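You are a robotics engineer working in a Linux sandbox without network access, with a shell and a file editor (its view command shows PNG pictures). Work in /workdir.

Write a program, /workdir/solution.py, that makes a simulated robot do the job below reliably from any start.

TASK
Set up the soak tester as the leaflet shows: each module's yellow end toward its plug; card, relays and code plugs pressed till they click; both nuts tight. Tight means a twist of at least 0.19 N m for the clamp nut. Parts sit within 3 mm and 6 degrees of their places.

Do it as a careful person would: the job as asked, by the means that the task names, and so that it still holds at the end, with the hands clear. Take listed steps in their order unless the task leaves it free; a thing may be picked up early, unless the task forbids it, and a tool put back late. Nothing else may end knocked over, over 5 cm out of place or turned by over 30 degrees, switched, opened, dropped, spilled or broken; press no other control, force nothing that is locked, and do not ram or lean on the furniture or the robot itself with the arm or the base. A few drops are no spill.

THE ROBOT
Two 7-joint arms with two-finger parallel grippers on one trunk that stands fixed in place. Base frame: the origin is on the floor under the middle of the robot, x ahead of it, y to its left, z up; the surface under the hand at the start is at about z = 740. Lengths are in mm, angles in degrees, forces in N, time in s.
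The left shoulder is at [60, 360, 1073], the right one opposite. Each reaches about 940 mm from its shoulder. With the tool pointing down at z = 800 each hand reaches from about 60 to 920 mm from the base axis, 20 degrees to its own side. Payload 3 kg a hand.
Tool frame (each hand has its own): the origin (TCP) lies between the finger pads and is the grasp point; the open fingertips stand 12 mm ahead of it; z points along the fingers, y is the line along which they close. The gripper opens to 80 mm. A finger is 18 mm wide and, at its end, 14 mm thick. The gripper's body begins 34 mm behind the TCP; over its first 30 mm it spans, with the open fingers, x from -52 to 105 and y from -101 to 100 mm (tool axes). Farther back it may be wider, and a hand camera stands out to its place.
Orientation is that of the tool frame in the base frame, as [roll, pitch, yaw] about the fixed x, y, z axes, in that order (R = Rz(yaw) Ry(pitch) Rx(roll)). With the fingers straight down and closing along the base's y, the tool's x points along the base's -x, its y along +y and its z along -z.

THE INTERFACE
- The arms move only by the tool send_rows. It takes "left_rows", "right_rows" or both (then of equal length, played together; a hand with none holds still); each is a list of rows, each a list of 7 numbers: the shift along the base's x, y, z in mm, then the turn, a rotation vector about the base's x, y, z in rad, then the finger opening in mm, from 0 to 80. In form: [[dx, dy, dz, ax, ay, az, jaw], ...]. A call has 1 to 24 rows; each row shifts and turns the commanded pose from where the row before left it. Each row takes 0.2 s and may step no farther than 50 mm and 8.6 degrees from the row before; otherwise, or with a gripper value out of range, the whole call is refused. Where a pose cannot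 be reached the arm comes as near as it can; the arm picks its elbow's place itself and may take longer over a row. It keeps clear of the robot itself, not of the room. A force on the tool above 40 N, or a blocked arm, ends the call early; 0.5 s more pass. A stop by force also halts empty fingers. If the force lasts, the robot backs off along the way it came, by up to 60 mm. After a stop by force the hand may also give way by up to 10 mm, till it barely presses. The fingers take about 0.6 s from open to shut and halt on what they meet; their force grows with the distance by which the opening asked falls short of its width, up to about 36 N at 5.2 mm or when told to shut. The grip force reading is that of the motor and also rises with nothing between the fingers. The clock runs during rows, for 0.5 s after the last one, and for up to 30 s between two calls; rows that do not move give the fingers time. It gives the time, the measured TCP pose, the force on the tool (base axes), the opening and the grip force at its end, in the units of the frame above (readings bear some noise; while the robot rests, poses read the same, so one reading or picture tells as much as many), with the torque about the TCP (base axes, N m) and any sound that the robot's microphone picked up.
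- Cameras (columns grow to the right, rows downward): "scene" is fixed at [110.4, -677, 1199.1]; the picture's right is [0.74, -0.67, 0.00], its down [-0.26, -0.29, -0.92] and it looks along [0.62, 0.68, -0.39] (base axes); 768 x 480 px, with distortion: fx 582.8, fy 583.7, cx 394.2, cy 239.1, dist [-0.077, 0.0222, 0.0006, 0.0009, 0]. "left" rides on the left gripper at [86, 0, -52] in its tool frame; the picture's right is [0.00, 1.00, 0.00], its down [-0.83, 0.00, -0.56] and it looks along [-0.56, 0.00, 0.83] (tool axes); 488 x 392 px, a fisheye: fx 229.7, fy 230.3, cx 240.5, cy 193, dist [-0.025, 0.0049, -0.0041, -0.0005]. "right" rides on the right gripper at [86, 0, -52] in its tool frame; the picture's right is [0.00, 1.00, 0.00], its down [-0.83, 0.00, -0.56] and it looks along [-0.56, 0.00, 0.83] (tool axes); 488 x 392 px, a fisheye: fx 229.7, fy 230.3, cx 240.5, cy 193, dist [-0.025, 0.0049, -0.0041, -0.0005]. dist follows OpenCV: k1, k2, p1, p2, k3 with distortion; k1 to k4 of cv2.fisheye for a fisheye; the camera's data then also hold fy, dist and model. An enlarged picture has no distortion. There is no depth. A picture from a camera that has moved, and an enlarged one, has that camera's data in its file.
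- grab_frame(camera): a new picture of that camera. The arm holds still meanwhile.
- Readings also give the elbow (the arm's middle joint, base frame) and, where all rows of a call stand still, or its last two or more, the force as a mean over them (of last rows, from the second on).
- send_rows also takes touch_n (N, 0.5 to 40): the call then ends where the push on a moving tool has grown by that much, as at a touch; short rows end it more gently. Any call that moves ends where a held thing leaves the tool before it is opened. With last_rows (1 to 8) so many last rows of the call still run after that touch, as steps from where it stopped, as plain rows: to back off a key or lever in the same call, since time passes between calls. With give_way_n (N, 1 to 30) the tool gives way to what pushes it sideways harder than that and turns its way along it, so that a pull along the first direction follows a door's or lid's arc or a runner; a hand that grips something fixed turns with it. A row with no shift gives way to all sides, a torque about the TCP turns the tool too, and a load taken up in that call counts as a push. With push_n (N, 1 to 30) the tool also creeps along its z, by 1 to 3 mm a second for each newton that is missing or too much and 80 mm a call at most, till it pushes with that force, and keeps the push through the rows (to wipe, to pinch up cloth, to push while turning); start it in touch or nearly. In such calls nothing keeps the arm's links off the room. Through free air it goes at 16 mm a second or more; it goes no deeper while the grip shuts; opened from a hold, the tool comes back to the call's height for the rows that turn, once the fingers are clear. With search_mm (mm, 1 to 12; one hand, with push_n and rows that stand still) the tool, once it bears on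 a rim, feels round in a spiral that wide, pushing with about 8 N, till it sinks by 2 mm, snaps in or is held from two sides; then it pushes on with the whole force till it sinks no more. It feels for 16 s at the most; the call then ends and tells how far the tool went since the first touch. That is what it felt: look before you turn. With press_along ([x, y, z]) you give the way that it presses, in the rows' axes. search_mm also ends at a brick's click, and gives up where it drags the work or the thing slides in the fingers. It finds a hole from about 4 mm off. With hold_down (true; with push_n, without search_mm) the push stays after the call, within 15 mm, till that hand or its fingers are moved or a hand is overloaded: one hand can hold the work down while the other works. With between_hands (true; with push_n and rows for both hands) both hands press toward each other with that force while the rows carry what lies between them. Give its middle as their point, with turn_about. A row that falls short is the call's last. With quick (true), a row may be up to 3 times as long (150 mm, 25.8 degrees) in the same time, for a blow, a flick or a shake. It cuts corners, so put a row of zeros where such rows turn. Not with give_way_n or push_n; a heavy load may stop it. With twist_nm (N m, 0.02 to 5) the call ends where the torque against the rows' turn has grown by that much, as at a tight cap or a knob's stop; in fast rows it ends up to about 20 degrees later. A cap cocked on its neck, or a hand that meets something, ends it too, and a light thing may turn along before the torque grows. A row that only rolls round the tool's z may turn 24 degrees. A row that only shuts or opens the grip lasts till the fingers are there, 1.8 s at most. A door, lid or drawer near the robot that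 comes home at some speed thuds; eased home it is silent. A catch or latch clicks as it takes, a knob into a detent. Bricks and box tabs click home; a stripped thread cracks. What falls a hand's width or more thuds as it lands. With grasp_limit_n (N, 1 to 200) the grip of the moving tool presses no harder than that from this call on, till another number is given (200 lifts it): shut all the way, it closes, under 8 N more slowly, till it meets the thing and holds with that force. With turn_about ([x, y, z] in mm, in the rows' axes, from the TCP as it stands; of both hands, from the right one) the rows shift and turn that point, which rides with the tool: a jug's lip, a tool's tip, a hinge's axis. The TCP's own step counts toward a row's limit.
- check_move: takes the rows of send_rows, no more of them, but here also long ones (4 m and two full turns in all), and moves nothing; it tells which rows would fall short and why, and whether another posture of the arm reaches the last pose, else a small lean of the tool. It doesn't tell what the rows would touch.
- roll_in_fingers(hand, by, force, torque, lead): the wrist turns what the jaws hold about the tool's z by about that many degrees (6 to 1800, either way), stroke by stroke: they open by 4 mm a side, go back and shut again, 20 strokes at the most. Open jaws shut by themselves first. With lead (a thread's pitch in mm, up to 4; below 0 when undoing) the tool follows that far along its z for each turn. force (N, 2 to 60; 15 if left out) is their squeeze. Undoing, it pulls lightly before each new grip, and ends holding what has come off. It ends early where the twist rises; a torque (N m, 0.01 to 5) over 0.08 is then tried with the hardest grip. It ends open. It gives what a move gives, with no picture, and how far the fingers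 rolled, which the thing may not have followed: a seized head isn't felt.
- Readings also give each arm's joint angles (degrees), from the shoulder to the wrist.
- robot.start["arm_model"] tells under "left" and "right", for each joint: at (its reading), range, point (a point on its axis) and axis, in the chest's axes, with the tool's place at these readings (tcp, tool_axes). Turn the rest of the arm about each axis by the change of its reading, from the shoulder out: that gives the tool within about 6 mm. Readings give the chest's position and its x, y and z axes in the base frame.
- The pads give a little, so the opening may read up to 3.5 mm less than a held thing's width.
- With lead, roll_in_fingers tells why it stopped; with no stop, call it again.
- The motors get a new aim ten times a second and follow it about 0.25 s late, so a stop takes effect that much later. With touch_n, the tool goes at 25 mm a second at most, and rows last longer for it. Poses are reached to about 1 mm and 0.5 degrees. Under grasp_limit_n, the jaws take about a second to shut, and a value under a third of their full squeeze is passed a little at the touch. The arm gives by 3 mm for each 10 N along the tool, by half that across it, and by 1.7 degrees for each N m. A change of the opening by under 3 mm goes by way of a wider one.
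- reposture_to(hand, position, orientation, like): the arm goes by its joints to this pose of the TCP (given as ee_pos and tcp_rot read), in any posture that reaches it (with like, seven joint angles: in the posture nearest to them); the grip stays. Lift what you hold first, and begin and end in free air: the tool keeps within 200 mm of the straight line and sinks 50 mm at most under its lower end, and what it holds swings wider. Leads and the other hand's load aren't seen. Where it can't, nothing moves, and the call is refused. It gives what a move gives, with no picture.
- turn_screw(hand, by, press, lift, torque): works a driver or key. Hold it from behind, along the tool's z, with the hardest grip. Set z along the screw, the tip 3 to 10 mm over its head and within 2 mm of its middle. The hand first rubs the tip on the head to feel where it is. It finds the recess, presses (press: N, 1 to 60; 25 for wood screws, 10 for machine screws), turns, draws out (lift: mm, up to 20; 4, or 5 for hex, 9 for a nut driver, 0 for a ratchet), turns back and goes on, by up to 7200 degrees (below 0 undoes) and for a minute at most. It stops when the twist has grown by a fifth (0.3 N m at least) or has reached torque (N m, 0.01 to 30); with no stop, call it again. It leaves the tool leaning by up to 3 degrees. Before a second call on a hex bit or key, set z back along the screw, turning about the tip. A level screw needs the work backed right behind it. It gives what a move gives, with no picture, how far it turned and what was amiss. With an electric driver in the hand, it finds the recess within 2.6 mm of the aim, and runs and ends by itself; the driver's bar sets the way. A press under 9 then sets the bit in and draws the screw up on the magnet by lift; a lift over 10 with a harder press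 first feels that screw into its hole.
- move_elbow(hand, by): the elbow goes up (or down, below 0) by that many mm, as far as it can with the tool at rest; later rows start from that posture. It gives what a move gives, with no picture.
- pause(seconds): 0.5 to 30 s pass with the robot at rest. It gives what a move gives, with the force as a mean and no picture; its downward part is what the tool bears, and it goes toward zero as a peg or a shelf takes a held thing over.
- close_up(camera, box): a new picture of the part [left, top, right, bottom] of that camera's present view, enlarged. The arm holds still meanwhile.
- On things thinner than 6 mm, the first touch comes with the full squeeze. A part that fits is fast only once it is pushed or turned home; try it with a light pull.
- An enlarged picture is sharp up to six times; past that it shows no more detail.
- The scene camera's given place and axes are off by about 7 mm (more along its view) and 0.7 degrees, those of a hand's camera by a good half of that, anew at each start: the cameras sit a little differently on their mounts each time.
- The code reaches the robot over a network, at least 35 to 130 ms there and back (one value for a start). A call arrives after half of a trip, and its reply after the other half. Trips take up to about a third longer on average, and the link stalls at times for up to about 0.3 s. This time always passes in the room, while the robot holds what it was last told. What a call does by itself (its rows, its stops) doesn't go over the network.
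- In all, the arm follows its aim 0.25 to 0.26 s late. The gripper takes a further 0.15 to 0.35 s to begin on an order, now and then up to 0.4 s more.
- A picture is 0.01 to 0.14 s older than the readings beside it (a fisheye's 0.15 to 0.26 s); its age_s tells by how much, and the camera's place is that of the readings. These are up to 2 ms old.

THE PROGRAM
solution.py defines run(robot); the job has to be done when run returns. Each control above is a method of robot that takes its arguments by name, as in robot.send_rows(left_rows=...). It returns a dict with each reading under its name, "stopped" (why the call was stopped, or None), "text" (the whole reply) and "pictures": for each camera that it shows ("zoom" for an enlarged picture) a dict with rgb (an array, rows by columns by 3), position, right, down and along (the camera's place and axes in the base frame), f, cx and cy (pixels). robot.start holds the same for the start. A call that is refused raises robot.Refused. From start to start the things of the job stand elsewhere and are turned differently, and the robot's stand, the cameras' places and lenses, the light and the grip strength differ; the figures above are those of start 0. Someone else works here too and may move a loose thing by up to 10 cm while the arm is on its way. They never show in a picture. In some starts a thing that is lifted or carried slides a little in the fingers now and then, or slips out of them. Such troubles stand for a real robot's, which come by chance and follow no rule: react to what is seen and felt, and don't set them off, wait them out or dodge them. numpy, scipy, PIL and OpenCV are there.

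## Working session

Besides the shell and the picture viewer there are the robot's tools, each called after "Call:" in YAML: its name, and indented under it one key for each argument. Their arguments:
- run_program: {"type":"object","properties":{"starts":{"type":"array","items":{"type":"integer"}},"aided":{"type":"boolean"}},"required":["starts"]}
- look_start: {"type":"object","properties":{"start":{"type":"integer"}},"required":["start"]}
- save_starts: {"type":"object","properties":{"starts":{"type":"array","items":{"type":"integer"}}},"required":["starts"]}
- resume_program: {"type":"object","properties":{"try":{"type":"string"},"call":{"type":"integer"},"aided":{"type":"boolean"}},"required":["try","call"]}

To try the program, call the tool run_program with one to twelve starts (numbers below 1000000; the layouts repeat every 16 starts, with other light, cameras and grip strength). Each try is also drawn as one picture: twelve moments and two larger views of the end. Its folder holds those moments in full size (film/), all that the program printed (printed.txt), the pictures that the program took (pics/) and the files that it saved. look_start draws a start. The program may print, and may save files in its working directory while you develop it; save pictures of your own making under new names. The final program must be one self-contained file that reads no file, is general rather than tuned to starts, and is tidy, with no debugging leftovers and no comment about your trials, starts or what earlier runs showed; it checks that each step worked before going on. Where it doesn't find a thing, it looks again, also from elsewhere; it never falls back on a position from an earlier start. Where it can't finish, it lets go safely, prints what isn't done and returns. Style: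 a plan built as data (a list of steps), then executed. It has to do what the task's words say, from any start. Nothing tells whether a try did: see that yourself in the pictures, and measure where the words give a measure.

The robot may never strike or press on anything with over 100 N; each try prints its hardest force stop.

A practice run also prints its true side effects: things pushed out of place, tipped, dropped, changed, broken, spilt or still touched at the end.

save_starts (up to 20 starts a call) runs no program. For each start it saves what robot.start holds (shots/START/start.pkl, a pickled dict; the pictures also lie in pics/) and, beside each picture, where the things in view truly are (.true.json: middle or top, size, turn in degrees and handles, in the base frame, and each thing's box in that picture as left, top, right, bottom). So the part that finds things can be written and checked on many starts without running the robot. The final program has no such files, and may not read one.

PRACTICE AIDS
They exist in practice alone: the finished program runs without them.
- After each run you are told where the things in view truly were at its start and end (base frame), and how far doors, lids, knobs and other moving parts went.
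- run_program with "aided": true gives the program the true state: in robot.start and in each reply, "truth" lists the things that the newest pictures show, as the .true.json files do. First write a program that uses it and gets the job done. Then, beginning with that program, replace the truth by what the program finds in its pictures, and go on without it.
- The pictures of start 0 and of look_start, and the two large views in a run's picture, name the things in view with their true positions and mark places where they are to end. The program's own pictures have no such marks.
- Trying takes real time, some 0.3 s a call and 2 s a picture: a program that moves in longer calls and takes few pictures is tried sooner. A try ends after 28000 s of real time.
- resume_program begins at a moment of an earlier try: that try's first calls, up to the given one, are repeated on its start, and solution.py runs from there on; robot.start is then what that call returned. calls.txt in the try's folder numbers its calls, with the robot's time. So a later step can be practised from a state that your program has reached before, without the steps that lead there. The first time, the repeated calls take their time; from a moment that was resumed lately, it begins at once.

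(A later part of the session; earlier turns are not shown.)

```bash
cd /workdir && ls && wc -l src/*.py && cat build.sh && cat src/a_base.py
```

```text
build.sh
bundle.py
cal0res.pkl
lg
lib0.py
meas.py
mont.py
off.py
pics
resume.py
runs
shots
solution.py
src
start0
t.py
t2.py
vis0.py
   408 src/a_base.py
   175 src/b_tester.py
   256 src/c_parts.py
   187 src/d_plan.py
    70 src/dev_drop.py
    50 src/dev_rec.py
    24 src/dev_run.py
    20 src/dev_run1.py
   515 src/e_cell.py
   187 src/e_exp.py
   387 src/old_a_base.py
  2279 total
#!/bin/bash
cd /workdir
if [ "$1" = final ]; then cat src/a_base.py src/b_tester.py src/c_parts.py src/d_plan.py src/e_cell.py | grep -v '#DBG' > solution.py
else cat src/a_base.py src/dev_rec.py src/b_tester.py src/c_parts.py src/d_plan.py src/e_cell.py src/${MAIN:-dev_run}.py > solution.py; fi
sed -i "s/^SKIP = 0/SKIP = ${SKIP:-0}/" solution.py
python -m pyflakes solution.py 2>/dev/null; mkdir -p /tmp/chk; cd /tmp/chk; python -c "import sys; sys.path.insert(0,'/workdir'); sys.dont_write_bytecode=True; import solution"
"""Sets up the soak tester: sockets, modules, card, relays, code plugs, clamp bar and nuts.

Lengths are in mm and angles in degrees; poses are 4 x 4 matrices. Once an arm has found the tester
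it works in the tester's frame: on the circuit board, in the middle of the row of sockets, with x
toward the card slot and y to the left. A part's frame lies in the middle of its underside and is
parallel to the tester's when the part is seated.
"""
from dataclasses import dataclass, replace
from itertools import combinations, product

import cv2
import numpy as np
from scipy.ndimage import gaussian_filter1d
from scipy.optimize import least_squares
from scipy.spatial.transform import Rotation


class Trouble(Exception):
    """A step went wrong in a way that another attempt may mend."""


# ---------------------------------------------------------------- geometry

def shift(x=0.0, y=0.0, z=0.0):
    pose = np.eye(4)
    pose[:3, 3] = x, y, z
    return pose


def turn(x=0.0, y=0.0, z=0.0):
    """The pose for a rotation vector in degrees."""
    pose = np.eye(4)
    pose[:3, :3] = cv2.Rodrigues(np.radians([x, y, z]))[0]
    return pose


def nudge(v):
    return shift(*v[:3]) @ turn(*v[3:6])


def inverse(pose):
    return np.linalg.inv(pose)


def apply(pose, points):
    return np.asarray(points, float) @ pose[:3, :3].T + pose[:3, 3]


def turn_of(pose):
    return np.degrees(Rotation.from_matrix(pose[:3, :3]).as_rotvec())


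def wrap(angle, middle=0.0, period=360.0):
    return (angle - middle + period / 2) % period - period / 2 + middle


def yaw_of(pose):
    return np.degrees(np.arctan2(pose[1, 0] - pose[0, 1], pose[0, 0] + pose[1, 1]))


def tilt_of(pose):
    return np.degrees(np.arccos(np.clip(pose[2, 2], -1, 1)))


def gap(a, b):
    return np.linalg.norm(a[:3, 3] - b[:3, 3])


def angle_between(a, b):
    return np.linalg.norm(turn_of(inverse(a) @ b))


def rect(x, y, sx, sy):
    return np.array([[-1, -1], [1, -1], [1, 1], [-1, 1]]) * [sx / 2, sy / 2] + [x, y]


def circle(x, y, diameter, n=24):
    a = np.arange(n) * 2 * np.pi / n
    return np.c_[np.cos(a), np.sin(a)] * diameter / 2 + [x, y]


def prism(outline, *heights):
    return np.vstack([np.c_[outline, np.full(len(outline), float(z))] for z in heights])


@dataclass
class Box:
    """A solid block; its upright edges may be rounded."""
    pose: np.ndarray
    half: np.ndarray
    radius: float = 0.0

    def at(self, pose):
        return Box(pose @ self.pose, self.half, self.radius)

    def corners(self):
        return apply(self.pose, np.array(list(product((-1, 1), repeat=3))) * self.half)

    def local(self, points):
        return (points - self.pose[:3, 3]) @ self.pose[:3, :3]

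    def distance(self, points):
        """How far each point is outside the block; below zero within it."""
        q = np.abs(self.local(points)) - self.half + [self.radius, self.radius, 0]
        across = np.hypot(*np.maximum(q[:, :2], 0).T) + np.minimum(q[:, :2].max(1), 0) - self.radius
        return np.hypot(np.maximum(across, 0), np.maximum(q[:, 2], 0)) + np.minimum(np.maximum(across, q[:, 2]), 0)

    def entry(self, eye, points, grow):
        """Where each ray from the eye enters the block, as a share of the way to its point."""
        start = self.local(eye)
        way = self.local(points) - start + 1e-9
        half = np.maximum(self.half + grow - np.array([0.2, 0.2, 0]) * self.radius, 0.1)
        a, b = (-half - start) / way, (half - start) / way
        near, far = np.minimum(a, b).max(1), np.maximum(a, b).min(1)
        return np.where((near < far) & (near > 0), near, np.inf)


def block(x, y, sx, sy, low, high):
    return Box(shift(x, y, (low + high) / 2), np.array([sx, sy, high - low]) / 2)


def post(x, y, diameter, low, high):
    return Box(shift(x, y, (low + high) / 2), np.array([diameter, diameter, high - low]) / 2, diameter / 2)


# ---------------------------------------------------------------- the hand

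DOWN = np.diag([-1.0, 1.0, -1.0, 1.0])
MOUNT = np.array([[0, -0.82667, -0.56269, 86.3], [1, 0, 0, 0], [0, -0.56269, 0.82667, -51.5], [0, 0, 0, 1]])
TIP = 12.0
PALM = [block(0, 0, 42, 204, -120, -34), block(-41.5, 0, 23, 36, -82, -44), block(93, 0, 38, 36, -84, -46)]


def tool_pose(position, yaw=0.0, lean=0.0):
    """Fingers down, turned by yaw; a positive lean swings them away from the camera's side."""
    return shift(*position) @ turn(z=yaw) @ turn(y=-lean) @ DOWN


def fingers(opening):
    """The blocks of both fingers in the tool's frame: the pad, and the shank that slants outward."""
    steps = ((18, 0, 14.5, -6, TIP), (21, 0, 20, -16, -6), (21, 4, 26.5, -34, -16))
    return [block(0, side * (opening + inner + outer) / 2, width, outer - inner, low, high)
            for side in (-1, 1) for width, inner, outer, low, high in steps]


# ---------------------------------------------------------------- pictures

class View:
    """A picture, with the poses of its camera and of the hand that carries it."""

    def __init__(self, picture, arm):
        self.data = picture
        self.gain = arm.gain  #DBG
        self.rgb = np.asarray(picture['rgb'], np.float32) * np.asarray(arm.gain, np.float32)
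        u, _, vt = np.linalg.svd(np.stack([picture['right'], picture['down'], picture['along']], 1))
        given = shift(*picture['position'])
        given[:3, :3] = u @ vt
        self.given = inverse(arm.frame) @ given
        self.camera = self.given @ arm.correction
        self.tool = self.given @ inverse(MOUNT)
        self.opening = float(arm.reading('width'))
        self.size = np.array(self.rgb.shape[1::-1])
        self._tones, self._colours = {}, None

    @property
    def eye(self):
        return self.camera[:3, 3]

    def project(self, points, camera=None):
        camera = self.camera if camera is None else camera
        p = (np.atleast_2d(points) - camera[:3, 3]) @ camera[:3, :3]
        d = self.data
        if d.get('model') == 'fisheye':
            r = np.maximum(np.hypot(p[:, 0], p[:, 1]), 1e-9)
            t = np.minimum(np.arctan2(r, p[:, 2]), 1.5)
            scale = t * np.polyval([*d['dist'][::-1], 1], t * t) / r
        else:
            scale = 1 / np.maximum(p[:, 2], 1.0)
        return p[:, :2] * scale[:, None] * [d['f'], d.get('fy', d['f'])] + [d['cx'], d['cy']]

    def on_level(self, pixels, z):
        """The points at height z that these pixels show."""
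        d = self.data
        q = (np.atleast_2d(pixels) - [d['cx'], d['cy']]) / [d['f'], d.get('fy', d['f'])]
        if d.get('model') == 'fisheye':
            t = r = np.maximum(np.hypot(*q.T), 1e-9)
            for _ in range(4):
                t = r / np.polyval([*d['dist'][::-1], 1], t * t)
            q = q * (np.tan(np.minimum(t, 1.5)) / r)[:, None]
        rays = np.c_[q, np.ones(len(q))] @ self.camera[:3, :3].T
        return self.eye + rays * ((z - self.eye[2]) / np.minimum(rays[:, 2], -1e-3))[:, None]

    def inside(self, pixels, margin=0.0):
        return np.all((pixels >= margin) & (pixels <= self.size - 1 - margin), axis=-1)

    def pixels_per_mm(self, point):
        p = (point - self.eye) @ self.camera[:3, :3]
        return self.data['f'] / max(np.linalg.norm(p) if self.data.get('model') == 'fisheye' else p[2], 1.0)

    def hand(self):
        return [box.at(self.tool) for box in fingers(self.opening) + PALM[:1]]

    def tone(self, weights):
        if weights not in self._tones:
            self._tones[weights] = self.rgb @ np.array(weights, np.float32)
        return self._tones[weights]

    def colour(self, name):
        """A mask of the pixels that have this colour; the bench is mid grey."""
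        if self._colours is None:
            hue, chroma, value = cv2.split(cv2.cvtColor(cv2.GaussianBlur(self.rgb, (0, 0), 0.8), cv2.COLOR_RGB2HSV))
            hue, lit = wrap(hue, 150), value > 45
            cell = max(1.0, 4 * self.pixels_per_mm(self.on_level(self.size / 2, 0)[0]))
            coarse = cv2.resize(np.minimum(value, 255).astype(np.uint8), None, fx=1 / cell, fy=1 / cell)
            around = cv2.resize(cv2.medianBlur(coarse, 15), value.shape[::-1])
            self._colours = {
                'red': (np.abs(hue + 2) < 11) & (chroma > 0.42) & lit,
                'orange': (np.abs(hue - 19) < 10) & (chroma > 0.42) & lit,
                'tan': (np.abs(hue - 39) < 11) & (chroma > 0.2) & (chroma < 0.6) & (value > 65),
                'yellow': (np.abs(hue - 47) < 11) & (chroma > 0.52) & lit,
                'green': (np.abs(hue - 140) < 35) & (chroma > 0.3) & (value > 25),
                'blue': (np.abs(hue - 218) < 20) & (chroma > 0.42) & (value > 30),
                'black': (value < 58) & (chroma * value < 22),
                'white': (value > 1.22 * around) & (chroma < 0.17)}
        return self._colours[name].astype(np.uint8)

    def profiles(self, weights, pixels, normals, offsets, half_width=2.0):
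        """The tone along each normal, averaged over a short stretch of the edge."""
        along = normals[:, ::-1] * [-1, 1]
        side = np.linspace(-half_width, half_width, 5)
        q = (pixels[:, None, None] + normals[:, None, None] * offsets[:, None, None]
             + along[:, None, None] * side[:, None]).astype(np.float32).reshape(len(pixels), -1, 2)
        values = cv2.remap(self.tone(weights), q[..., 0], q[..., 1], cv2.INTER_LINEAR,
                           borderMode=cv2.BORDER_REPLICATE)
        return values.reshape(len(pixels), len(offsets), -1).mean(2)

    def flat(self, plane, xs, ys):
        """The picture laid flat on a plane's x-y grid, and where on that grid it shows anything."""
        x, y = np.meshgrid(xs, ys, indexing='ij')
        q = self.project(apply(plane, np.c_[x.ravel(), y.ravel(), np.zeros(x.size)]))
        q = np.clip(q, -50, 2000).astype(np.float32).reshape(*x.shape, 2)
        return cv2.remap(self.rgb, q[..., 0], q[..., 1], cv2.INTER_LINEAR), self.inside(q, 1)


def peaks(response, offsets):
    """For each row: the offset of the highest value, that value, and whether it is a true peak."""
    rows = np.arange(len(response))
    i = np.clip(response.argmax(1), 1, len(offsets) - 2)
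    a, b, c = response[rows, i - 1], response[rows, i], response[rows, i + 1]
    true = (b >= a) & (b >= c)
    part = np.where(true, (a - c) / (2 * (a - 2 * b + c) - 1e-9), 0)
    return offsets[i] + part * (offsets[1] - offsets[0]), b, true


# ---------------------------------------------------------------- arms

SCATTER = 0.3


class Arm:
    """One arm with its gripper and camera. Its poses are those that its camera's data give.

    Rows are steps from the commanded pose, which no reading tells: the aim is the estimate of it,
    and the doubt that estimate's variance. The tool comes to rest within SCATTER of it.
    """

    def __init__(self, robot, name):
        self.robot, self.name = robot, name
        self.side = 1 if name == 'left' else -1
        self.frame, self.correction, self.gain = np.eye(4), np.eye(4), np.ones(3)
        self.shoulder = np.array([60.0, 360.0 * self.side, 1073.0])
        self.reply = robot.start
        self.jaw, self.overhang, self.heard = 80.0, 0.0, ''
        self.bias, self.bias_count = np.zeros(3), 0
        self.first_picture = robot.start['pictures'][name]
        self.view_of(self.first_picture)
        self.aim, self.doubt = self.pose, SCATTER ** 2

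    def work_in(self, frame):
        """From now on poses are taken in this frame."""
        self.frame, self.aim = self.frame @ frame, inverse(frame) @ self.aim
        self.shoulder = apply(inverse(frame), self.shoulder)

    def reading(self, what):
        return np.array(self.reply[f'{self.name}_{what}'], float)

    @property
    def pose(self):
        pose = shift(*(self.reading('ee_pos') + self.bias))
        pose[:3, :3] = Rotation.from_euler('xyz', self.reading('tcp_rot'), degrees=True).as_matrix()
        return inverse(self.frame) @ pose

    def view_of(self, picture):
        view = View(picture, self)
        self.bias_count = min(self.bias_count + 1, 12)
        self.bias = self.bias + self.frame[:3, :3] @ (view.tool - self.pose)[:3, 3] / self.bias_count
        return view

    def picture(self):
        return self.view_of(self.robot.grab_frame(camera=self.name)['pictures'][self.name])

    def lens(self, tool):
        """A stand-in view with this camera's lens, for telling where things will show."""
        view = View(self.first_picture, self)
        view.tool, view.camera = tool, tool @ MOUNT @ self.correction
        return view

    def close_up(self, points, margin=8.0):
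        """An enlarged picture of these points."""
        lens = self.lens(self.pose)
        q = np.clip(lens.project(points), 0, lens.size)
        half = int(np.clip(np.ptp(q, axis=0).max() / 2 + margin, 41, 150))
        middle = np.clip((q.min(0) + q.max(0)) // 2, half, lens.size - half)
        box = [int(v) for v in (*(middle - half), *(middle + half))]
        return self.view_of(self.robot.close_up(camera=self.name, box=box)['pictures']['zoom'])

    def stretch(self, pose):
        """How far the wrist is from the shoulder at a pose, and the last joint's angle there."""
        x, y, z = (self.shoulder - pose[:3, 3]) @ pose[:3, :3]
        return np.hypot(z + 207, np.hypot(x, y) - 88), wrap(self.side * np.degrees(np.arctan2(y, x)), -45)

    def reaches(self, pose, limit=709.0):
        length, joint = self.stretch(pose)
        return length < limit and -185 < joint < 105

    def stroke(self, pose):
        """The turns about the vertical, from a pose, that make up the wrist's longest clockwise stroke."""
        middle = -58 * self.side - yaw_of(pose @ DOWN)
        return middle + np.linspace(125, -125, 22)

    def between(self, a, b, fractions):
        """Poses on the way from a to b; the wrist turns the way round that its range allows."""
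        yaws = [wrap(yaw_of(p @ DOWN), -50 * self.side) for p in (a, b)]
        tilts = [turn_of(p @ DOWN @ turn(z=-yaw)) for p, yaw in zip((a, b), yaws)]
        ends = np.c_[[a[:3, 3], b[:3, 3]], tilts, yaws]
        return [shift(*v[:3]) @ turn(*v[3:6]) @ turn(z=v[6]) @ DOWN
                for v in (ends[0] + (ends[1] - ends[0]) * f for f in fractions)]

    def path(self, goals, step):
        """Poses through the goals in turn, with a soft start and stop on the longer legs."""
        poses, start = [], self.aim
        for goal in goals:
            way = self.between(start, goal, np.linspace(0, 1, 5))
            angle = sum(angle_between(p, q) for p, q in zip(way, way[1:]))
            n = int(np.ceil(max(gap(start, goal) / step, angle / 7.5, 1)))
            sizes = np.r_[0.4, np.ones(n), 0.4] if step > 10 and n > 1 else np.ones(n)
            poses += self.between(start, goal, np.cumsum(sizes) / sizes.sum())
            start = goal
        return poses

    def command(self, name, **arguments):
        try:
            self.reply = getattr(self.robot, name)(**arguments)
        except self.robot.Refused as refusal:
            raise Trouble(f'a move was refused: {refusal}') from None
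        self.heard += str(self.reply.get('heard', ''))

    def restart(self):
        """After a stop the robot goes on from where the tool stands."""
        self.aim, self.doubt = self.pose, SCATTER ** 2

    def play(self, poses, **options):
        """Sends the poses as rows. Returns why they were stopped, or None."""
        axes = self.frame[:3, :3]
        for first in range(0, len(poses), 24):
            batch = poses[first:first + 24]
            rows = [np.r_[axes @ (b - a)[:3, 3], axes @ np.radians(turn_of(b @ inverse(a))), self.jaw]
                    for a, b in zip([self.aim, *batch], batch)]
            self.command('send_rows', **{f'{self.name}_rows': (np.round(rows, 6) + 0.0).tolist()}, **options)
            self.aim = batch[-1]
            if self.reply['stopped'] or 'out of reach' in self.reply['text']:
                self.restart()
                return self.reply['stopped'] or 'out of reach'
        return None

    def move(self, *goals, step=40.0, jaw=None, **options):
        """Goes through free air and comes to rest; the readings then refine the aim."""
        self.jaw = self.jaw if jaw is None else float(np.clip(jaw, 0, 80))
        self.doubt += 0.005 + 0.3 * min(gap(self.aim, goals[-1]) / 200, 1)
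        poses = self.path(goals, step)
        stopped = self.play(poses + poses[-1:] * 2, **options)
        if stopped:
            raise Trouble(f'the {self.name} arm was stopped: {stopped}')
        if np.linalg.norm(self.reading('wrist_force')) < 4:
            share = self.doubt / (self.doubt + SCATTER ** 2) if gap(self.aim, self.pose) < 2 else 1
            self.aim, self.doubt = self.between(self.aim, self.pose, [share])[0], share * SCATTER ** 2

    def feel(self, depth, force, step=1.0):
        """Goes straight down by depth or until the push has grown by force, and eases the push.

        Tells whether it met something.
        """
        start, doubt = self.aim, self.doubt
        n = int(np.ceil(max(depth, step) / step))
        stopped = self.play([shift(z=-depth * (k + 1) / n) @ start for k in range(n)], touch_n=force)
        if stopped and 'as much as was asked' not in stopped:
            raise Trouble(f'the {self.name} arm was stopped: {stopped}')
        here = shift(z=self.pose[2, 3] - start[2, 3]) @ start
        if stopped:
            self.aim, self.doubt = here, doubt
        elif here[2, 3] > self.aim[2, 3] + 1.2:
            self.play([here, here])
        return self.aim is here

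    def set_jaw(self, opening):
        self.jaw = float(np.clip(opening, 0, 80))
        self.play([self.aim] * 5)
        return float(self.reading('width'))
```

```bash
cd /workdir && cat src/b_tester.py
```

```text
# ---------------------------------------------------------------- the tester and the cameras' mounts

BENCH = -13.8
BENCH_Z = 740.0
CHANNELS = (72.0, 24.0, -24.0, -72.0)
OUTLINE = (47.6, 33.65)
CIRCUIT = rect(10, 0, 140, 204)
PINS = ((18, -11.5), (-18, 11.5))
PLUG_X, RELAY_X, SLOT_X, STUD_X, STUD_Y, STUD_TOP = -42.0, 40.0, 66.0, 8.0, 122.0, 42.0
LEAFLET_WIDTH = 420.0
CALIBRATION = ((30, 180, 0, 5), (130, 90, 0, 0), (30, 85, 0, 30), (-80, 90, 0, 15), (-30, 85, 45, 25), (10, 85, 90, 8),
               (80, 85, 45, -5), (120, 90, 0, 25), (30, 85, -30, 14), (50, 85, -60, 0))
PLATE = block(10, 0, 148, 280, BENCH, 0)
TESTER = ([PLATE, block(SLOT_X, 0, 10.7, 74, 0, 10)]
          + [post(STUD_X, y, 8, 0, STUD_TOP) for y in (STUD_Y, -STUD_Y)]
          + [block(PLUG_X, y, 6, 8, 0, 6.7) for y in CHANNELS]
          + [block(RELAY_X, y, 6, 14, 0, 6.7) for y in CHANNELS]
          + [post(x, y + dy, 4, 0, 7.2) for y in CHANNELS for x, dy in PINS])


def outline_samples():
    """Points on the four white outlines that are printed on the board, with the lines' directions."""
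    points, tangents = [], []
    for y in CHANNELS:
        for t in np.linspace(-0.42, 0.42, 10):
            for s in (-0.5, 0.5):
                points += [[t * OUTLINE[0], y + s * OUTLINE[1], 0], [s * OUTLINE[0], y + t * OUTLINE[1], 0]]
                tangents += [[1, 0, 0], [0, 1, 0]]
    return np.array(points), np.array(tangents, float)


def bench_gain(view):
    """The gains of red, green and blue that make the bench mid grey."""
    rgb, seen = view.flat(shift(z=BENCH_Z), np.arange(570, 900, 5.0), np.arange(-450, 400, 5.0))
    return 110 / np.median(rgb[seen], axis=0)


def find_tester(view):
    """The tester's rough pose in the base frame from its green board, or None."""
    xs, ys = np.arange(450, 1050, 2.0), np.arange(-500, 500, 2.0)
    rgb, _ = view.flat(shift(z=BENCH_Z - BENCH), xs, ys)
    green = (rgb[..., 1] > 1.25 * rgb[..., 0]) & (rgb[..., 1] > 1.1 * rgb[..., 2])
    green = cv2.morphologyEx(green.astype(np.uint8), cv2.MORPH_CLOSE, np.ones((5, 5), np.uint8))
    for contour in cv2.findContours(green, cv2.RETR_EXTERNAL, cv2.CHAIN_APPROX_SIMPLE)[0]:
        (col, row), (long, short), angle = cv2.minAreaRect(contour)
        if long < short:
            long, short, angle = short, long, angle + 90
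        if abs(2 * long - 204) < 20 and abs(2 * short - 140) < 20:
            middle = shift(xs[0] + 2 * row, ys[0] + 2 * col, BENCH_Z - BENCH)
            return middle @ turn(z=wrap(-angle, 0, 180)) @ shift(-CIRCUIT[:, 0].mean())
    return None


def match_outlines(view):
    """The shift of the tester in its plane by which the outlines cover the lines in the view."""
    xs, ys = np.arange(-42, 42, 0.5), np.arange(-107, 107, 0.5)
    rgb, seen = view.flat(np.eye(4), xs, ys)
    lines = cv2.morphologyEx(rgb[..., 0], cv2.MORPH_TOPHAT, np.ones((5, 5), np.uint8))
    lines = cv2.GaussianBlur(np.minimum(lines, 40) * seen, (0, 0), 1.5)
    pattern = np.zeros(lines.shape, np.float32)
    for y in CHANNELS:
        corners = (rect(0, y, *OUTLINE) - [xs[0], ys[0]])[:, ::-1] * 2
        cv2.polylines(pattern, [np.round(corners).astype(np.int32)], True, 1.0)
    match = cv2.matchTemplate(lines, pattern[30:-30, 30:-30], cv2.TM_CCOEFF)
    row, col = np.unravel_index(match.argmax(), match.shape)
    return shift((row - 30) / 2, (col - 30) / 2)


def measure_outlines(view):
    """Points of the outlines, the pixels at which the view shows them, and the lines' normals there."""
    points, tangents = outline_samples()
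    tester = match_outlines(view)
    scale = view.pixels_per_mm(tester[:3, 3])
    for reach in (2.5, 1.2, 0.7):
        pixels = view.project(apply(tester, points))
        normals = (view.project(apply(tester, points + tangents)) - pixels)[:, ::-1] * [-1, 1]
        normals /= np.linalg.norm(normals, axis=1)[:, None]
        offsets = np.arange(-reach * scale - 5, reach * scale + 5, 0.25)
        red = view.profiles((1, 0, 0), pixels, normals, offsets, 1.5 * scale)
        ridge = gaussian_filter1d(red, 4, axis=1) - gaussian_filter1d(red, 10, axis=1)
        offset, height, good = peaks(ridge[:, 16:-16], offsets[16:-16])
        good &= (height > 2.5) & view.inside(pixels, 8)
        found = pixels + normals * offset[:, None]

        def misses(v, at=tester):
            return ((view.project(apply(at @ nudge(v), points)) - found) * normals).sum(1)

        v = least_squares(lambda v: np.r_[misses(v)[good], 0.1 * v], np.zeros(6), loss='soft_l1', f_scale=0.4).x
        tester = tester @ nudge(v)
    good &= np.abs(misses(v)) < 0.7
    return points[good], found[good], normals[good]


def solve_mount(sightings):
    """The camera's offset on its mount and the tester's pose that explain all the sightings.

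    Each picture's given place is allowed a small error of its own. Also tells how large those are.
    """
    def misses(v):
        correction, tester = nudge(v[:6]), nudge(v[6:12])
        rows = [((view.project(apply(tester, points), shift(*error) @ view.given @ correction) - pixels) * normals)
                .sum(1) / view.pixels_per_mm(tester[:3, 3])
                for (view, (points, pixels, normals)), error in zip(sightings, v[12:].reshape(-1, 3))]
        return np.concatenate(rows + [0.02 * v[:3], 0.2 * v[3:6], 0.5 * v[9:11], v[12:]])

    v = least_squares(misses, np.zeros(12 + 3 * len(sightings)), loss='soft_l1', f_scale=0.3).x
    return nudge(v[:6]), nudge(v[6:12]), np.linalg.norm(v[12:].reshape(-1, 3), axis=1)


def calibrate(arm):
    """Looks at the outlines from several places and angles, to learn the camera's true place."""
    sightings = []
    for aside, distance, yaw, lean in CALIBRATION:
        for back in range(0, 150, 5):
            pose = tool_pose([-back, arm.side * (aside + back / 4), 0], -arm.side * yaw, lean) @ shift(z=-distance)
            if arm.reaches(pose, 705):
                break
        arm.move(pose, step=30, jaw=80)
        view = arm.close_up(prism(rect(0, arm.side * np.clip(aside, -24, 24), 48, 130), 0))
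        found = measure_outlines(view)
        if len(found[0]) >= 40:
            sightings.append((view, found))
    while len(sightings) >= 7:
        correction, tester, errors = solve_mount(sightings)
        if errors.max() < 1.2:
            break
        del sightings[errors.argmax()]
    else:
        raise Trouble('the outlines on the board are not clear to see')
    arm.correction = correction
    arm.work_in(tester)
    log(arm.name, arm.frame[:3, 3], turn_of(arm.frame), arm.correction[:3, 3], turn_of(arm.correction), errors.round(1), len(sightings))  #DBG


def gauge_fingers(arm):
    """Touches a bare spot of the board, to learn how far the fingertips reach past where they seem."""
    spot = tool_pose([PLUG_X, 48 * arm.side, TIP + 4])
    arm.move(shift(z=55) @ spot, jaw=0)
    arm.move(spot, step=15)
    if not arm.feel(9, 2.5, step=0.4):
        raise Trouble('the board is not where it was seen')
    arm.overhang = arm.pose[2, 3] - TIP
    arm.move(shift(z=60) @ spot, step=20)
    log('overhang', round(arm.overhang, 2))  #DBG


def find_leaflet(views):
    """A leaning wall on the line along which the leaflet stands on the bench, or None."""
    xs, ys = np.arange(110, 330, 2.0), np.arange(-450, 550, 4.0)
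    points = []
    for view in views:
        bench, seen = view.flat(shift(z=BENCH), xs - 200, ys)
        grey = np.median(bench[seen])
        rgb, seen = view.flat(shift(z=BENCH), xs, ys)
        white = ((rgb.min(2) > 1.25 * grey) & seen).astype(np.uint8)
        white = cv2.morphologyEx(white, cv2.MORPH_OPEN, np.ones((4, 3), np.uint8))
        points += [(xs[column.argmax()], y) for y, column in zip(ys, white.T) if column.any()]
    if len(points) < 25:
        return None
    points, best = np.array(points), (0, None, None)
    for yaw in np.arange(-25, 25.1, 0.5):
        local = apply(turn(z=-yaw), prism(points, 0))
        near = np.abs(local[:, :1] - np.arange(110, 330, 2.0)) < 3.5
        on_line = local[near[:, near.sum(0).argmax()]]
        best = max(best, (len(on_line), yaw, on_line), key=lambda b: b[0])
    count, yaw, on_line = best
    if count < 25:
        return None
    along = np.unique(on_line[:, 1].round())
    covered = np.abs(along[:, None] - along) < LEAFLET_WIDTH / 2
    along = along[covered[covered.sum(1).argmax()]]
    foot = turn(z=yaw) @ shift(np.median(on_line[:, 0]), (along[0] + along[-1]) / 2, BENCH) @ turn(y=15)
    return block(20, 0, 40, LEAFLET_WIDTH + 70, 0, 230).at(foot)
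```

```bash
cd /workdir && cat src/c_parts.py
```

```text
# ---------------------------------------------------------------- the parts and how they look

WARM, COOL, ROSY, GREEN = (1, 0, -1), (-1, 0, 1), (1, -1, 0), (-1, 1.5, -0.5)
LIGHT, DARK = (0.4, 0.2, 0.4), (-0.34, -0.33, -0.33)
UP = (0, 0, 1)


@dataclass
class Shape:
    """A convex piece that is stronger in a tone than its surroundings; a flat one faces one way.

    One that stands out only because it is lit from above is of no use in the hand's shadow.
    """
    corners: np.ndarray
    tone: tuple
    facing: tuple = None
    lit: bool = False


@dataclass(eq=False)
class Kind:
    """A kind of part. It is first noticed as a patch of its colour, which its first shapes make up."""
    name: str
    colour: str
    size: tuple
    shapes: list
    solids: list = None
    turns: tuple = (0, 180)
    patch_shapes: int = 1

    def __post_init__(self):
        self.patch = np.vstack([shape.corners for shape in self.shapes[:self.patch_shapes]])
        self.box = block(0, 0, *self.size[:2], 0, self.size[2])
        self.solids = self.solids or [self.box]


def chip(y):
    return Shape(np.c_[np.full(4, -1.8), rect(y, 21.25, 16, 16)], DARK, (-1, 0, 0))


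def plug(colour, tone):
    top = [Shape(prism(rect(0, 0, 11.4, 14.6), 16.8), LIGHT, UP, lit=True)] if tone == LIGHT else []
    body = [Shape(prism(rect(0, 0, 11.1, 14.5), 0.1, 16.95), tone),
            Shape(prism(rect(0, 0, 11.8, 15.2), 10.8, 15.6), tone)]
    return Kind(f'{colour} plug', colour, (12, 15, 17), top + body)


SOCKET = Kind('socket', 'tan', (46, 32, 11),
              [Shape(prism(rect(0, 0, 45.85, 31.85), 0.1, 10.9), WARM)]
              + [Shape(prism(circle(x, y, 4.8, 12), 10.9), DARK, UP) for x, y in PINS])
MODULE = Kind('module', 'black', (25, 15, 7),
              [Shape(prism(rect(0, 0, 25.2, 14.65), 0.1, 6.5), DARK), Shape(prism(rect(-9.1, 0, 4, 10), 7.1), WARM, UP),
               Shape(prism(rect(6.4, 0, 8.8, 10.75), 8.6), LIGHT, UP)],
              [block(0, 0, 25, 15, 0, 7), block(6.5, 0, 9, 11.5, 6, 9)], turns=(0,))
CARD = Kind('card', 'green', (7, 60, 46),
            [Shape(prism(rect(0, 0, 1.6, 60.2), 7, 35), GREEN),
             Shape(prism(rect(0, 0, 6.65, 59.1), 45.6), LIGHT, UP, lit=True),
             Shape(prism(rect(0, 0, 6.7, 59.25), 34.25, 45.7), LIGHT), chip(14), chip(-14)],
            [block(0, 0, 7, 60, 34, 46), block(0, 0, 4, 58, 0, 34)], turns=(0,))
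RELAY = Kind('relay', 'orange', (14, 22, 20),
             [Shape(prism(rect(0, 0, 13.75, 21.75), 0.1, 19.7), WARM), Shape(prism(rect(0, 0, 7.1, 14.1), 20), COOL, UP)])
PLUGS = [plug('yellow', WARM), plug('red', ROSY), plug('white', LIGHT), plug('blue', COOL)]
BAR = Kind('clamp bar', 'black', (18, 268, 34),
           [Shape(prism(rect(0, 0, 18, 268), 24, 34), DARK)]
           + [Shape(prism(circle(0, y, 24), 0, 24), DARK) for y in (STUD_Y, -STUD_Y)]
           + [Shape(prism(circle(0, y, 9.9, 16), 34), DARK, UP) for y in (STUD_Y, -STUD_Y)],
           [block(0, 0, 18, 268, 24, 34), block(0, 0, 8, 156, 17, 24)]
           + [post(0, y, 24, 0, 24) for y in (STUD_Y, -STUD_Y)], patch_shapes=3)
NUT = Kind('nut', 'blue', (26, 26, 15),
           [Shape(prism(circle(0, 0, 26.2), 4.7, 14.8), COOL), Shape(prism(circle(0, 0, 8.7, 12), 15), DARK, UP)],
           [post(0, 0, 26.4, 0, 15)], turns=tuple(range(0, 360, 15)))
KINDS = [BAR, SOCKET, MODULE, CARD, RELAY, NUT, *PLUGS]
HOLDER = block(0, 0, 36, 84, -6, 8)


# ---------------------------------------------------------------- finding and measuring parts

ON_BENCH = (6, 6, 0.3, 0.05, 0.05, 15)


def within(pixels, corners):
    """Which pixels lie inside the convex hull of the corners."""
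    ring = cv2.convexHull(corners.astype(np.float32))[:, 0]
    normals = (np.roll(ring, -1, axis=0) - ring)[:, ::-1] * [1, -1]
    return np.all(pixels @ normals.T < (ring * normals).sum(1), axis=1)


def outline_of(view, kind, shape, pose, solids):
    """Points along the visible outline of a shape, in the part's frame, and its normals in the picture."""
    corners = apply(pose, shape.corners)
    sight = view.eye - corners.mean(0)
    averted = shape.facing and pose[:3, :3] @ shape.facing @ sight < 0.2 * np.linalg.norm(sight)
    if averted or shape.lit and gap(view.tool, pose) < kind.size[2] + 45:
        return np.zeros((0, 3)), np.zeros((0, 2))
    pixels = view.project(corners)
    ring = cv2.convexHull(pixels.astype(np.float32), returnPoints=False).ravel()
    spacing = max(2.5, 0.9 * view.pixels_per_mm(corners.mean(0)), np.ptp(pixels, axis=0).max() / 60)
    points, tangents = [], []
    for i, j in zip(ring, np.roll(ring, -1)):
        n = int(np.ceil(np.linalg.norm(pixels[j] - pixels[i]) / spacing + 1e-6))
        edge = shape.corners[j] - shape.corners[i]
        points.append(shape.corners[i] + np.outer((np.arange(n) + 1) / (n + 1), edge))
        tangents.append(np.tile(edge / (np.linalg.norm(edge) + 1e-9), (n, 1)))
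    points, tangents = np.vstack(points), np.vstack(tangents)
    placed = apply(pose, points)
    seen = view.project(placed)
    normals = (view.project(apply(pose, points + 0.2 * tangents)) - seen)[:, ::-1] * [1, -1]
    normals /= np.linalg.norm(normals, axis=1)[:, None] + 1e-12
    clear = view.inside(seen, 6)
    if shape.tone == DARK:
        clear &= placed[:, 2] > BENCH + 2.5
    behind = np.inf if shape.tone == DARK and not shape.facing else 0.99
    for box in view.hand():
        clear &= box.entry(view.eye, placed, 0.6) >= behind
    for box in [*solids, *(own.at(pose) for own in kind.solids)]:
        clear &= box.entry(view.eye, placed, -0.5) >= 0.995
    for other in kind.shapes:
        if other is not shape and other.tone == shape.tone and not (other.facing or shape.facing):
            clear &= ~within(seen, view.project(apply(pose, other.corners)))
    return points[clear], normals[clear]


def edges_near(view, kind, pose, solids, reach):
    """The part's outline points, their normals, the nearest edges in the picture and which are clear."""
    scale = view.pixels_per_mm(pose[:3, 3])
    span = max(reach * scale, 2.0)
    offsets = np.arange(-span - 4, span + 4.1, 0.5)
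    found = []
    for shape in kind.shapes:
        points, normals = outline_of(view, kind, shape, pose, solids)
        if len(points):
            pixels = view.project(apply(pose, points))
            fall = -2 * gaussian_filter1d(view.profiles(shape.tone, pixels, normals, offsets), 2.4, axis=1, order=1)
            fall = np.sqrt(np.maximum(fall, 0)) * np.exp(-0.25 * (offsets / span) ** 2)
            offset, height, true = peaks(fall[:, 7:-7], offsets[7:-7])
            found.append((points, normals, pixels + normals * offset[:, None], true & (height > 1.3)))
    return [np.concatenate(column) for column in zip(*found)]


@dataclass
class Fit:
    """A measured pose, with the number of outline points that lie on edges there, and their share
    in all the views and in the last one."""
    pose: np.ndarray
    count: int = 0
    share: float = 0.0
    last_share: float = 0.0


def fit(views, kind, pose, spread=ON_BENCH, reaches=(4, 2, 1, 0.6), solids=(), axes=None):
    """Moves a part from the given pose until its outlines lie on the edges in the views.

    The spread tells how far the part may have shifted along and turned about the axes, which are
    level ones through its middle unless given.
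    """
    axes = shift(*apply(pose, kind.box.pose[:3, 3])) if axes is None else axes
    spread, v = np.array(spread, float), np.zeros(6)
    solids = [box for box in solids if box.distance(axes[None, :3, 3])[0] < max(kind.size) / 2 + 60]

    def moved(change):
        return axes @ nudge(change) @ inverse(axes) @ pose

    def misses(change):
        at = moved(change)
        return np.concatenate([((view.project(apply(at, points)) - pixels) * normals).sum(1)
                               for view, points, normals, pixels, _ in found]) / scales

    for reach in reaches:
        found = [(view, edges_near(view, kind, moved(v), solids, reach)) for view in views]
        found = [(view, *edges) for view, edges in found if edges and len(edges[0]) >= 8]
        if not found:
            return Fit(pose)
        scales = np.concatenate([np.full(len(f[1]), f[0].pixels_per_mm(axes[:3, 3])) for f in found])
        clear, noise = np.concatenate([f[4] for f in found]), np.hypot(0.08, 0.3 / scales)
        miss, step = misses(v), np.zeros(6)
        slope = np.stack([(misses(v + 0.01 * e) - miss) / 0.01 for e in np.eye(6)], 1)
        for tolerance in np.array([1.0, 0.6, 0.4, 0.25, 0.25]) * reach:
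            weight = clear / (1 + ((miss + slope @ step) / np.maximum(tolerance, noise)) ** 2) ** 2
            weight *= 16 * len(found) / len(miss) / noise ** 2
            step = -np.linalg.solve(slope.T * weight @ slope + np.diag(spread ** -2),
                                    slope.T @ (weight * miss) + v / spread ** 2)
        v = v + step
    on_edge = clear & (np.abs(miss + slope @ step) < 0.3 + 0.6 / scales)
    return Fit(moved(v), int(on_edge.sum()), float(on_edge.mean()), float(on_edge[-len(found[-1][1]):].mean()))


def coloured(view, kind, pose):
    """The share of the part's first shape that has the part's colour in the view."""
    hull = cv2.convexHull(np.clip(view.project(apply(pose, kind.shapes[0].corners)), -999, 999).astype(np.int32))
    mask = cv2.fillConvexPoly(np.zeros(view.rgb.shape[:2], np.uint8), hull, 1)
    return float((view.colour(kind.colour) & mask).sum() / max(mask.sum(), 1))


def hull_of(points):
    """The convex hull of points in a plane, and its centre."""
    hull = cv2.convexHull(np.asarray(points[:, :2], np.float32))
    m = cv2.moments(hull)
    return hull, (np.array([m['m10'], m['m01']]) / m['m00'] if m['m00'] else hull.mean((0, 1)))


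def on_bench(point):
    return -245 < point[0] < 210 and abs(point[1]) < 580


def guesses(view, kind, level):
    """Rough poses of parts of a kind that stand at this level, from the patches of its colour."""
    height = level + kind.patch[:, 2].mean()
    mask = view.colour(kind.colour)
    for box in view.hand()[:-1]:
        cv2.fillConvexPoly(mask, cv2.convexHull(np.clip(view.project(box.corners()), -9999, 9999).astype(np.int32)), 0)
    mask = cv2.morphologyEx(mask, cv2.MORPH_CLOSE, np.ones((3, 3), np.uint8))
    for contour in cv2.findContours(mask, cv2.RETR_EXTERNAL, cv2.CHAIN_APPROX_NONE)[0]:
        patch, middle = hull_of(view.on_level(contour[:, 0], height))
        _, sides, angle = cv2.minAreaRect(patch)
        if not (0.6 * max(kind.size[:2]) < max(sides) < np.linalg.norm(kind.size) + 35 and on_bench(middle)):
            continue
        best, most = None, 0.45
        for yaw in range(0, 180, 15):
            pose = shift(*middle, level) @ turn(z=angle + yaw)
            hull, centre = hull_of(view.on_level(view.project(apply(pose, kind.patch)), height))
            common = cv2.intersectConvexConvex(patch, (hull + middle - centre).astype(np.float32))[0]
            cover = common / (cv2.contourArea(patch) + cv2.contourArea(hull) - common + 1e-6)
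            if cover > most:
                best, most = shift(*(middle - centre)) @ pose, cover
        if best is not None:
            yield best


def distinct(fits, kind):
    """The fits that are of different parts, the clearest first."""
    best = []
    for f in sorted(fits, key=lambda f: -f.share ** 3 * f.count):
        if all(gap(f.pose, other.pose) > 0.8 * max(kind.size[:2]) for other in best):
            best.append(f)
    return best


def recognise(views, kind, level, solids=(), last_seen=()):
    """The parts of a kind that the views show standing at this level, the clearest first."""
    found = []
    spread = (6, 6, 0.5, 3, 3, 15) if kind is CARD else ON_BENCH
    for view in views:
        for guess in [*guesses(view, kind, level), *last_seen]:
            whole = kind is BAR or view.inside(view.project(apply(guess, kind.box.corners())), 3).all()
            if not whole or any(f.share > 0.8 and gap(guess, f.pose) < 8 for f in found):
                continue
            flips = (0,) if len(kind.turns) > 1 else (0, 180)
            rough = [fit([view], kind, guess @ turn(z=flip), spread, (5, 3, 1.5), solids) for flip in flips]
            fine = fit(views, kind, max(rough, key=lambda f: f.count).pose, spread, (3, 1.5, 1), solids)
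            middle = apply(fine.pose, [[0, 0, kind.size[2] / 2]])
            if (fine.share > 0.62 and coloured(view, kind, fine.pose) > (0.1 if kind is BAR else 0.25)
                    and all(box.distance(middle)[0] > 1 for box in solids)):
                found.append(fine)
    return distinct(found, kind)
```

```bash
cd /workdir && cat src/d_plan.py
```

```text
# ---------------------------------------------------------------- grips, clearance and routes

@dataclass
class Handling:
    """How a kind of part is held and put in.

    tips: heights of the fingertips over its underside, the best first; offsets: shifts of the grip
    along the pads; entry: how far over its seat it first meets its guides; drop: from how far over
    its seat it may be let go.
    """
    tips: tuple
    entry: float
    offsets: tuple = (0,)
    drop: float = 0.0
    clicks: bool = False
    rolls: tuple = (0,)


HANDLING = {SOCKET: Handling((3, 5), 7.2, (0, 6, -6), drop=3.0),
            MODULE: Handling((2.8,), 2.8, (0, 3, -3), drop=0.75),
            CARD: Handling((28,), 6.5, clicks=True),
            RELAY: Handling((6, 10, 14.5), 6.7, (0, 3, -3), clicks=True),
            BAR: Handling((17,), STUD_TOP, (0, 25, -25, 50, -50, 70, -70, 90, -90), rolls=(0, 8, 14, 20, 26, 30)),
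            NUT: Handling((4, 8), STUD_TOP - 34),
            **{kind: Handling((4, 8, 12), 6.7, (0, 3, -3), clicks=True) for kind in PLUGS}}


@dataclass
class Grip:
    """The tool's pose in a part's frame, the width between the pads and what speaks against it.

    A rough grip will do for carrying but not for putting in. A rolled one holds the part by two of
    its edges, and the hand comes and goes at that slant.
    """
    tool: np.ndarray
    width: float
    cost: float
    rough: bool

    def back(self, pose, height):
        """The tool's pose when it is drawn back from a part at this pose."""
        across = pose[:3, :3] @ self.tool[:3, 1]
        way = UP - across * across[2]
        return shift(*way * height / way[2])


def grips_of(kind):
    how, grips = HANDLING[kind], []
    yaws = (0, 90, 180, 270)[:{1: 4, 2: 2}.get(len(kind.turns), 1)]
    leans = (0, 4, 8, 12, 16, 20, 25, 30, 35, 40)
    for yaw, lean, tip, offset, roll in product(yaws, {*leans, *(-a for a in leans)}, how.tips, how.offsets,
                                                {*how.rolls, *(-a for a in how.rolls)}):
        width = kind.size[1 if yaw % 180 == 0 else 0]
        if width > 70 or (kind is BAR and abs(lean) > 8):
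            continue
        a = np.radians(abs(lean))
        height = tip + TIP * np.cos(a) + 9 * np.sin(a)
        tool = turn(z=yaw) @ shift(offset, 0, height) @ turn(x=roll) @ tool_pose((0, 0, 0), 0, lean)
        cost = ((lean / 12) ** 2 + (roll / 10) ** 2 + 8 * (tip - how.tips[0]) / (kind.size[2] - tip)
                + 14 * abs(offset) / max(kind.size[:2]))
        rough = bool(roll or abs(offset) > 30 or kind is NUT and lean)
        grips.append(Grip(tool, width + min(abs(roll) / 7, 2.6), cost, rough))
    return sorted(grips, key=lambda grip: grip.cost)


def skin(box, spacing):
    """Points all over a block's faces."""
    grids = [np.linspace(-1, 1, int(np.ceil(2 * h / spacing)) + 1) for h in box.half]
    points = np.stack(np.meshgrid(*grids), -1).reshape(-1, 3)
    return apply(box.pose, points[np.abs(points).max(1) > 0.999] * box.half)


def hand_skin():
    """Points on the hand's forward parts: place when shut, side that they open to, and berth to give."""
    rows = []
    for box in fingers(0):
        points = skin(box, 3.5)
        berth = 0.0 if box.pose[2, 3] > 0 else 0.5
        rows.append(np.c_[points, np.tile([np.sign(box.pose[1, 3]), berth], (len(points), 1))])
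    for box in PALM:
        points = skin(box, 7)
        points = points[points[:, 2] > -70]
        rows.append(np.c_[points, np.tile([0, 3.0], (len(points), 1))])
    return np.vstack(rows)


HAND = hand_skin()
GRIPS = {kind: grips_of(kind) for kind in KINDS}
SKINS = {kind: np.vstack([skin(box, 4) for box in kind.solids]) for kind in KINDS}


def room_round(points, berths, solids, enough):
    """The least clearance between the points and the bench or solids, as far as it is under enough."""
    least = min(enough, np.min(points[:, 2] - BENCH - berths))
    for box in solids:
        near = (np.abs(points - box.pose[:3, 3]) < np.abs(box.pose[:3, :3]) @ box.half + enough + 3).all(1)
        if near.any():
            least = min(least, np.min(box.distance(points[near]) - berths[near]))
    return least


def room_for_hand(tool, opening, solids, enough=5.0):
    points = apply(tool, HAND[:, :3] + np.outer(HAND[:, 3], [0, opening / 2, 0]))
    low = points[:, 2] < max(box.corners()[:, 2].max() for box in solids) + enough + 3
    if not low.any():
        return enough
    near = [box for box in solids if box.distance(tool[None, :3, 3])[0] < 140]
    return room_round(points[low], HAND[low, 4], near, enough)


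def room_for_part(kind, pose, solids, enough=5.0):
    points = apply(pose, SKINS[kind])
    return room_round(points, np.zeros(len(points)), solids, enough)


@dataclass(eq=False)
class Part:
    """A part is astray when it lies on the tester but not in its seat."""
    kind: Kind
    pose: np.ndarray
    seated: bool = False
    astray: bool = False


@dataclass
class Leg:
    """One carry: the arm takes the part at its start pose with a grip and brings it to the goal."""
    cost: float
    arm: Arm
    part: Part
    grip: Grip
    start: np.ndarray
    goal: np.ndarray
    final: bool


def stance(arm, kind, grip, pose, solids, at_seat):
    """The cost of holding a part at a pose with this grip, and the best of the part's like turns."""
    best = (np.inf, None)
    lift, play = (HANDLING[kind].drop, 4) if at_seat else (0, 7)
    for yaw in kind.turns:
        turned = pose @ turn(z=yaw)
        tool = turned @ grip.tool
        if arm.reaches(tool):
            cost = (max(arm.stretch(tool)[0] - 700, 0) / 6) ** 2 + (yaw_of(tool @ DOWN) / 80) ** 2
            if cost < best[0]:
                room = room_for_hand(shift(z=lift) @ tool, grip.width + play, solids)
                if room >= 0.5 and cost + 6 / room - 1.2 < best[0]:
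                    best = (cost + 6 / room - 1.2, turned)
    return best


def best_leg(arms, part, goal, solids, final, bound):
    """The cheapest carry of a part to a goal, if one costs less than the bound."""
    best = None
    for grip, arm in product(GRIPS[part.kind], arms):
        if grip.cost >= bound:
            break
        if final and grip.rough:
            continue
        if not any(arm.reaches(goal @ turn(z=yaw) @ grip.tool) for yaw in part.kind.turns[:2]):
            continue
        taking, start = stance(arm, part.kind, grip, part.pose, solids, False)
        if grip.cost + taking < bound:
            putting, end = stance(arm, part.kind, grip, goal, solids, final)
            if grip.cost + taking + putting < bound:
                bound = grip.cost + taking + putting
                best = Leg(bound, arm, part, grip, start, end, final)
    return best


def free_spots(kind, solids, near):
    """A few places on the bench in front of the tester with room for the part, the handiest first."""
    spots = []
    for x, y in product(range(-190, -100, 20), range(-180, 181, 20)):
        pose = shift(x, y, BENCH)
        points = apply(pose, SKINS[kind][::5])
        room = min(box.distance(points).min() for box in solids)
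        if room > 12:
            spots.append((np.hypot(x - near[0], y - near[1]) / 12 - min(room, 42), pose))
    chosen = []
    for _, pose in sorted(spots, key=lambda spot: spot[0]):
        if len(chosen) < 4 and all(gap(pose, other) > 55 for other in chosen):
            chosen.append(pose)
    return chosen
```

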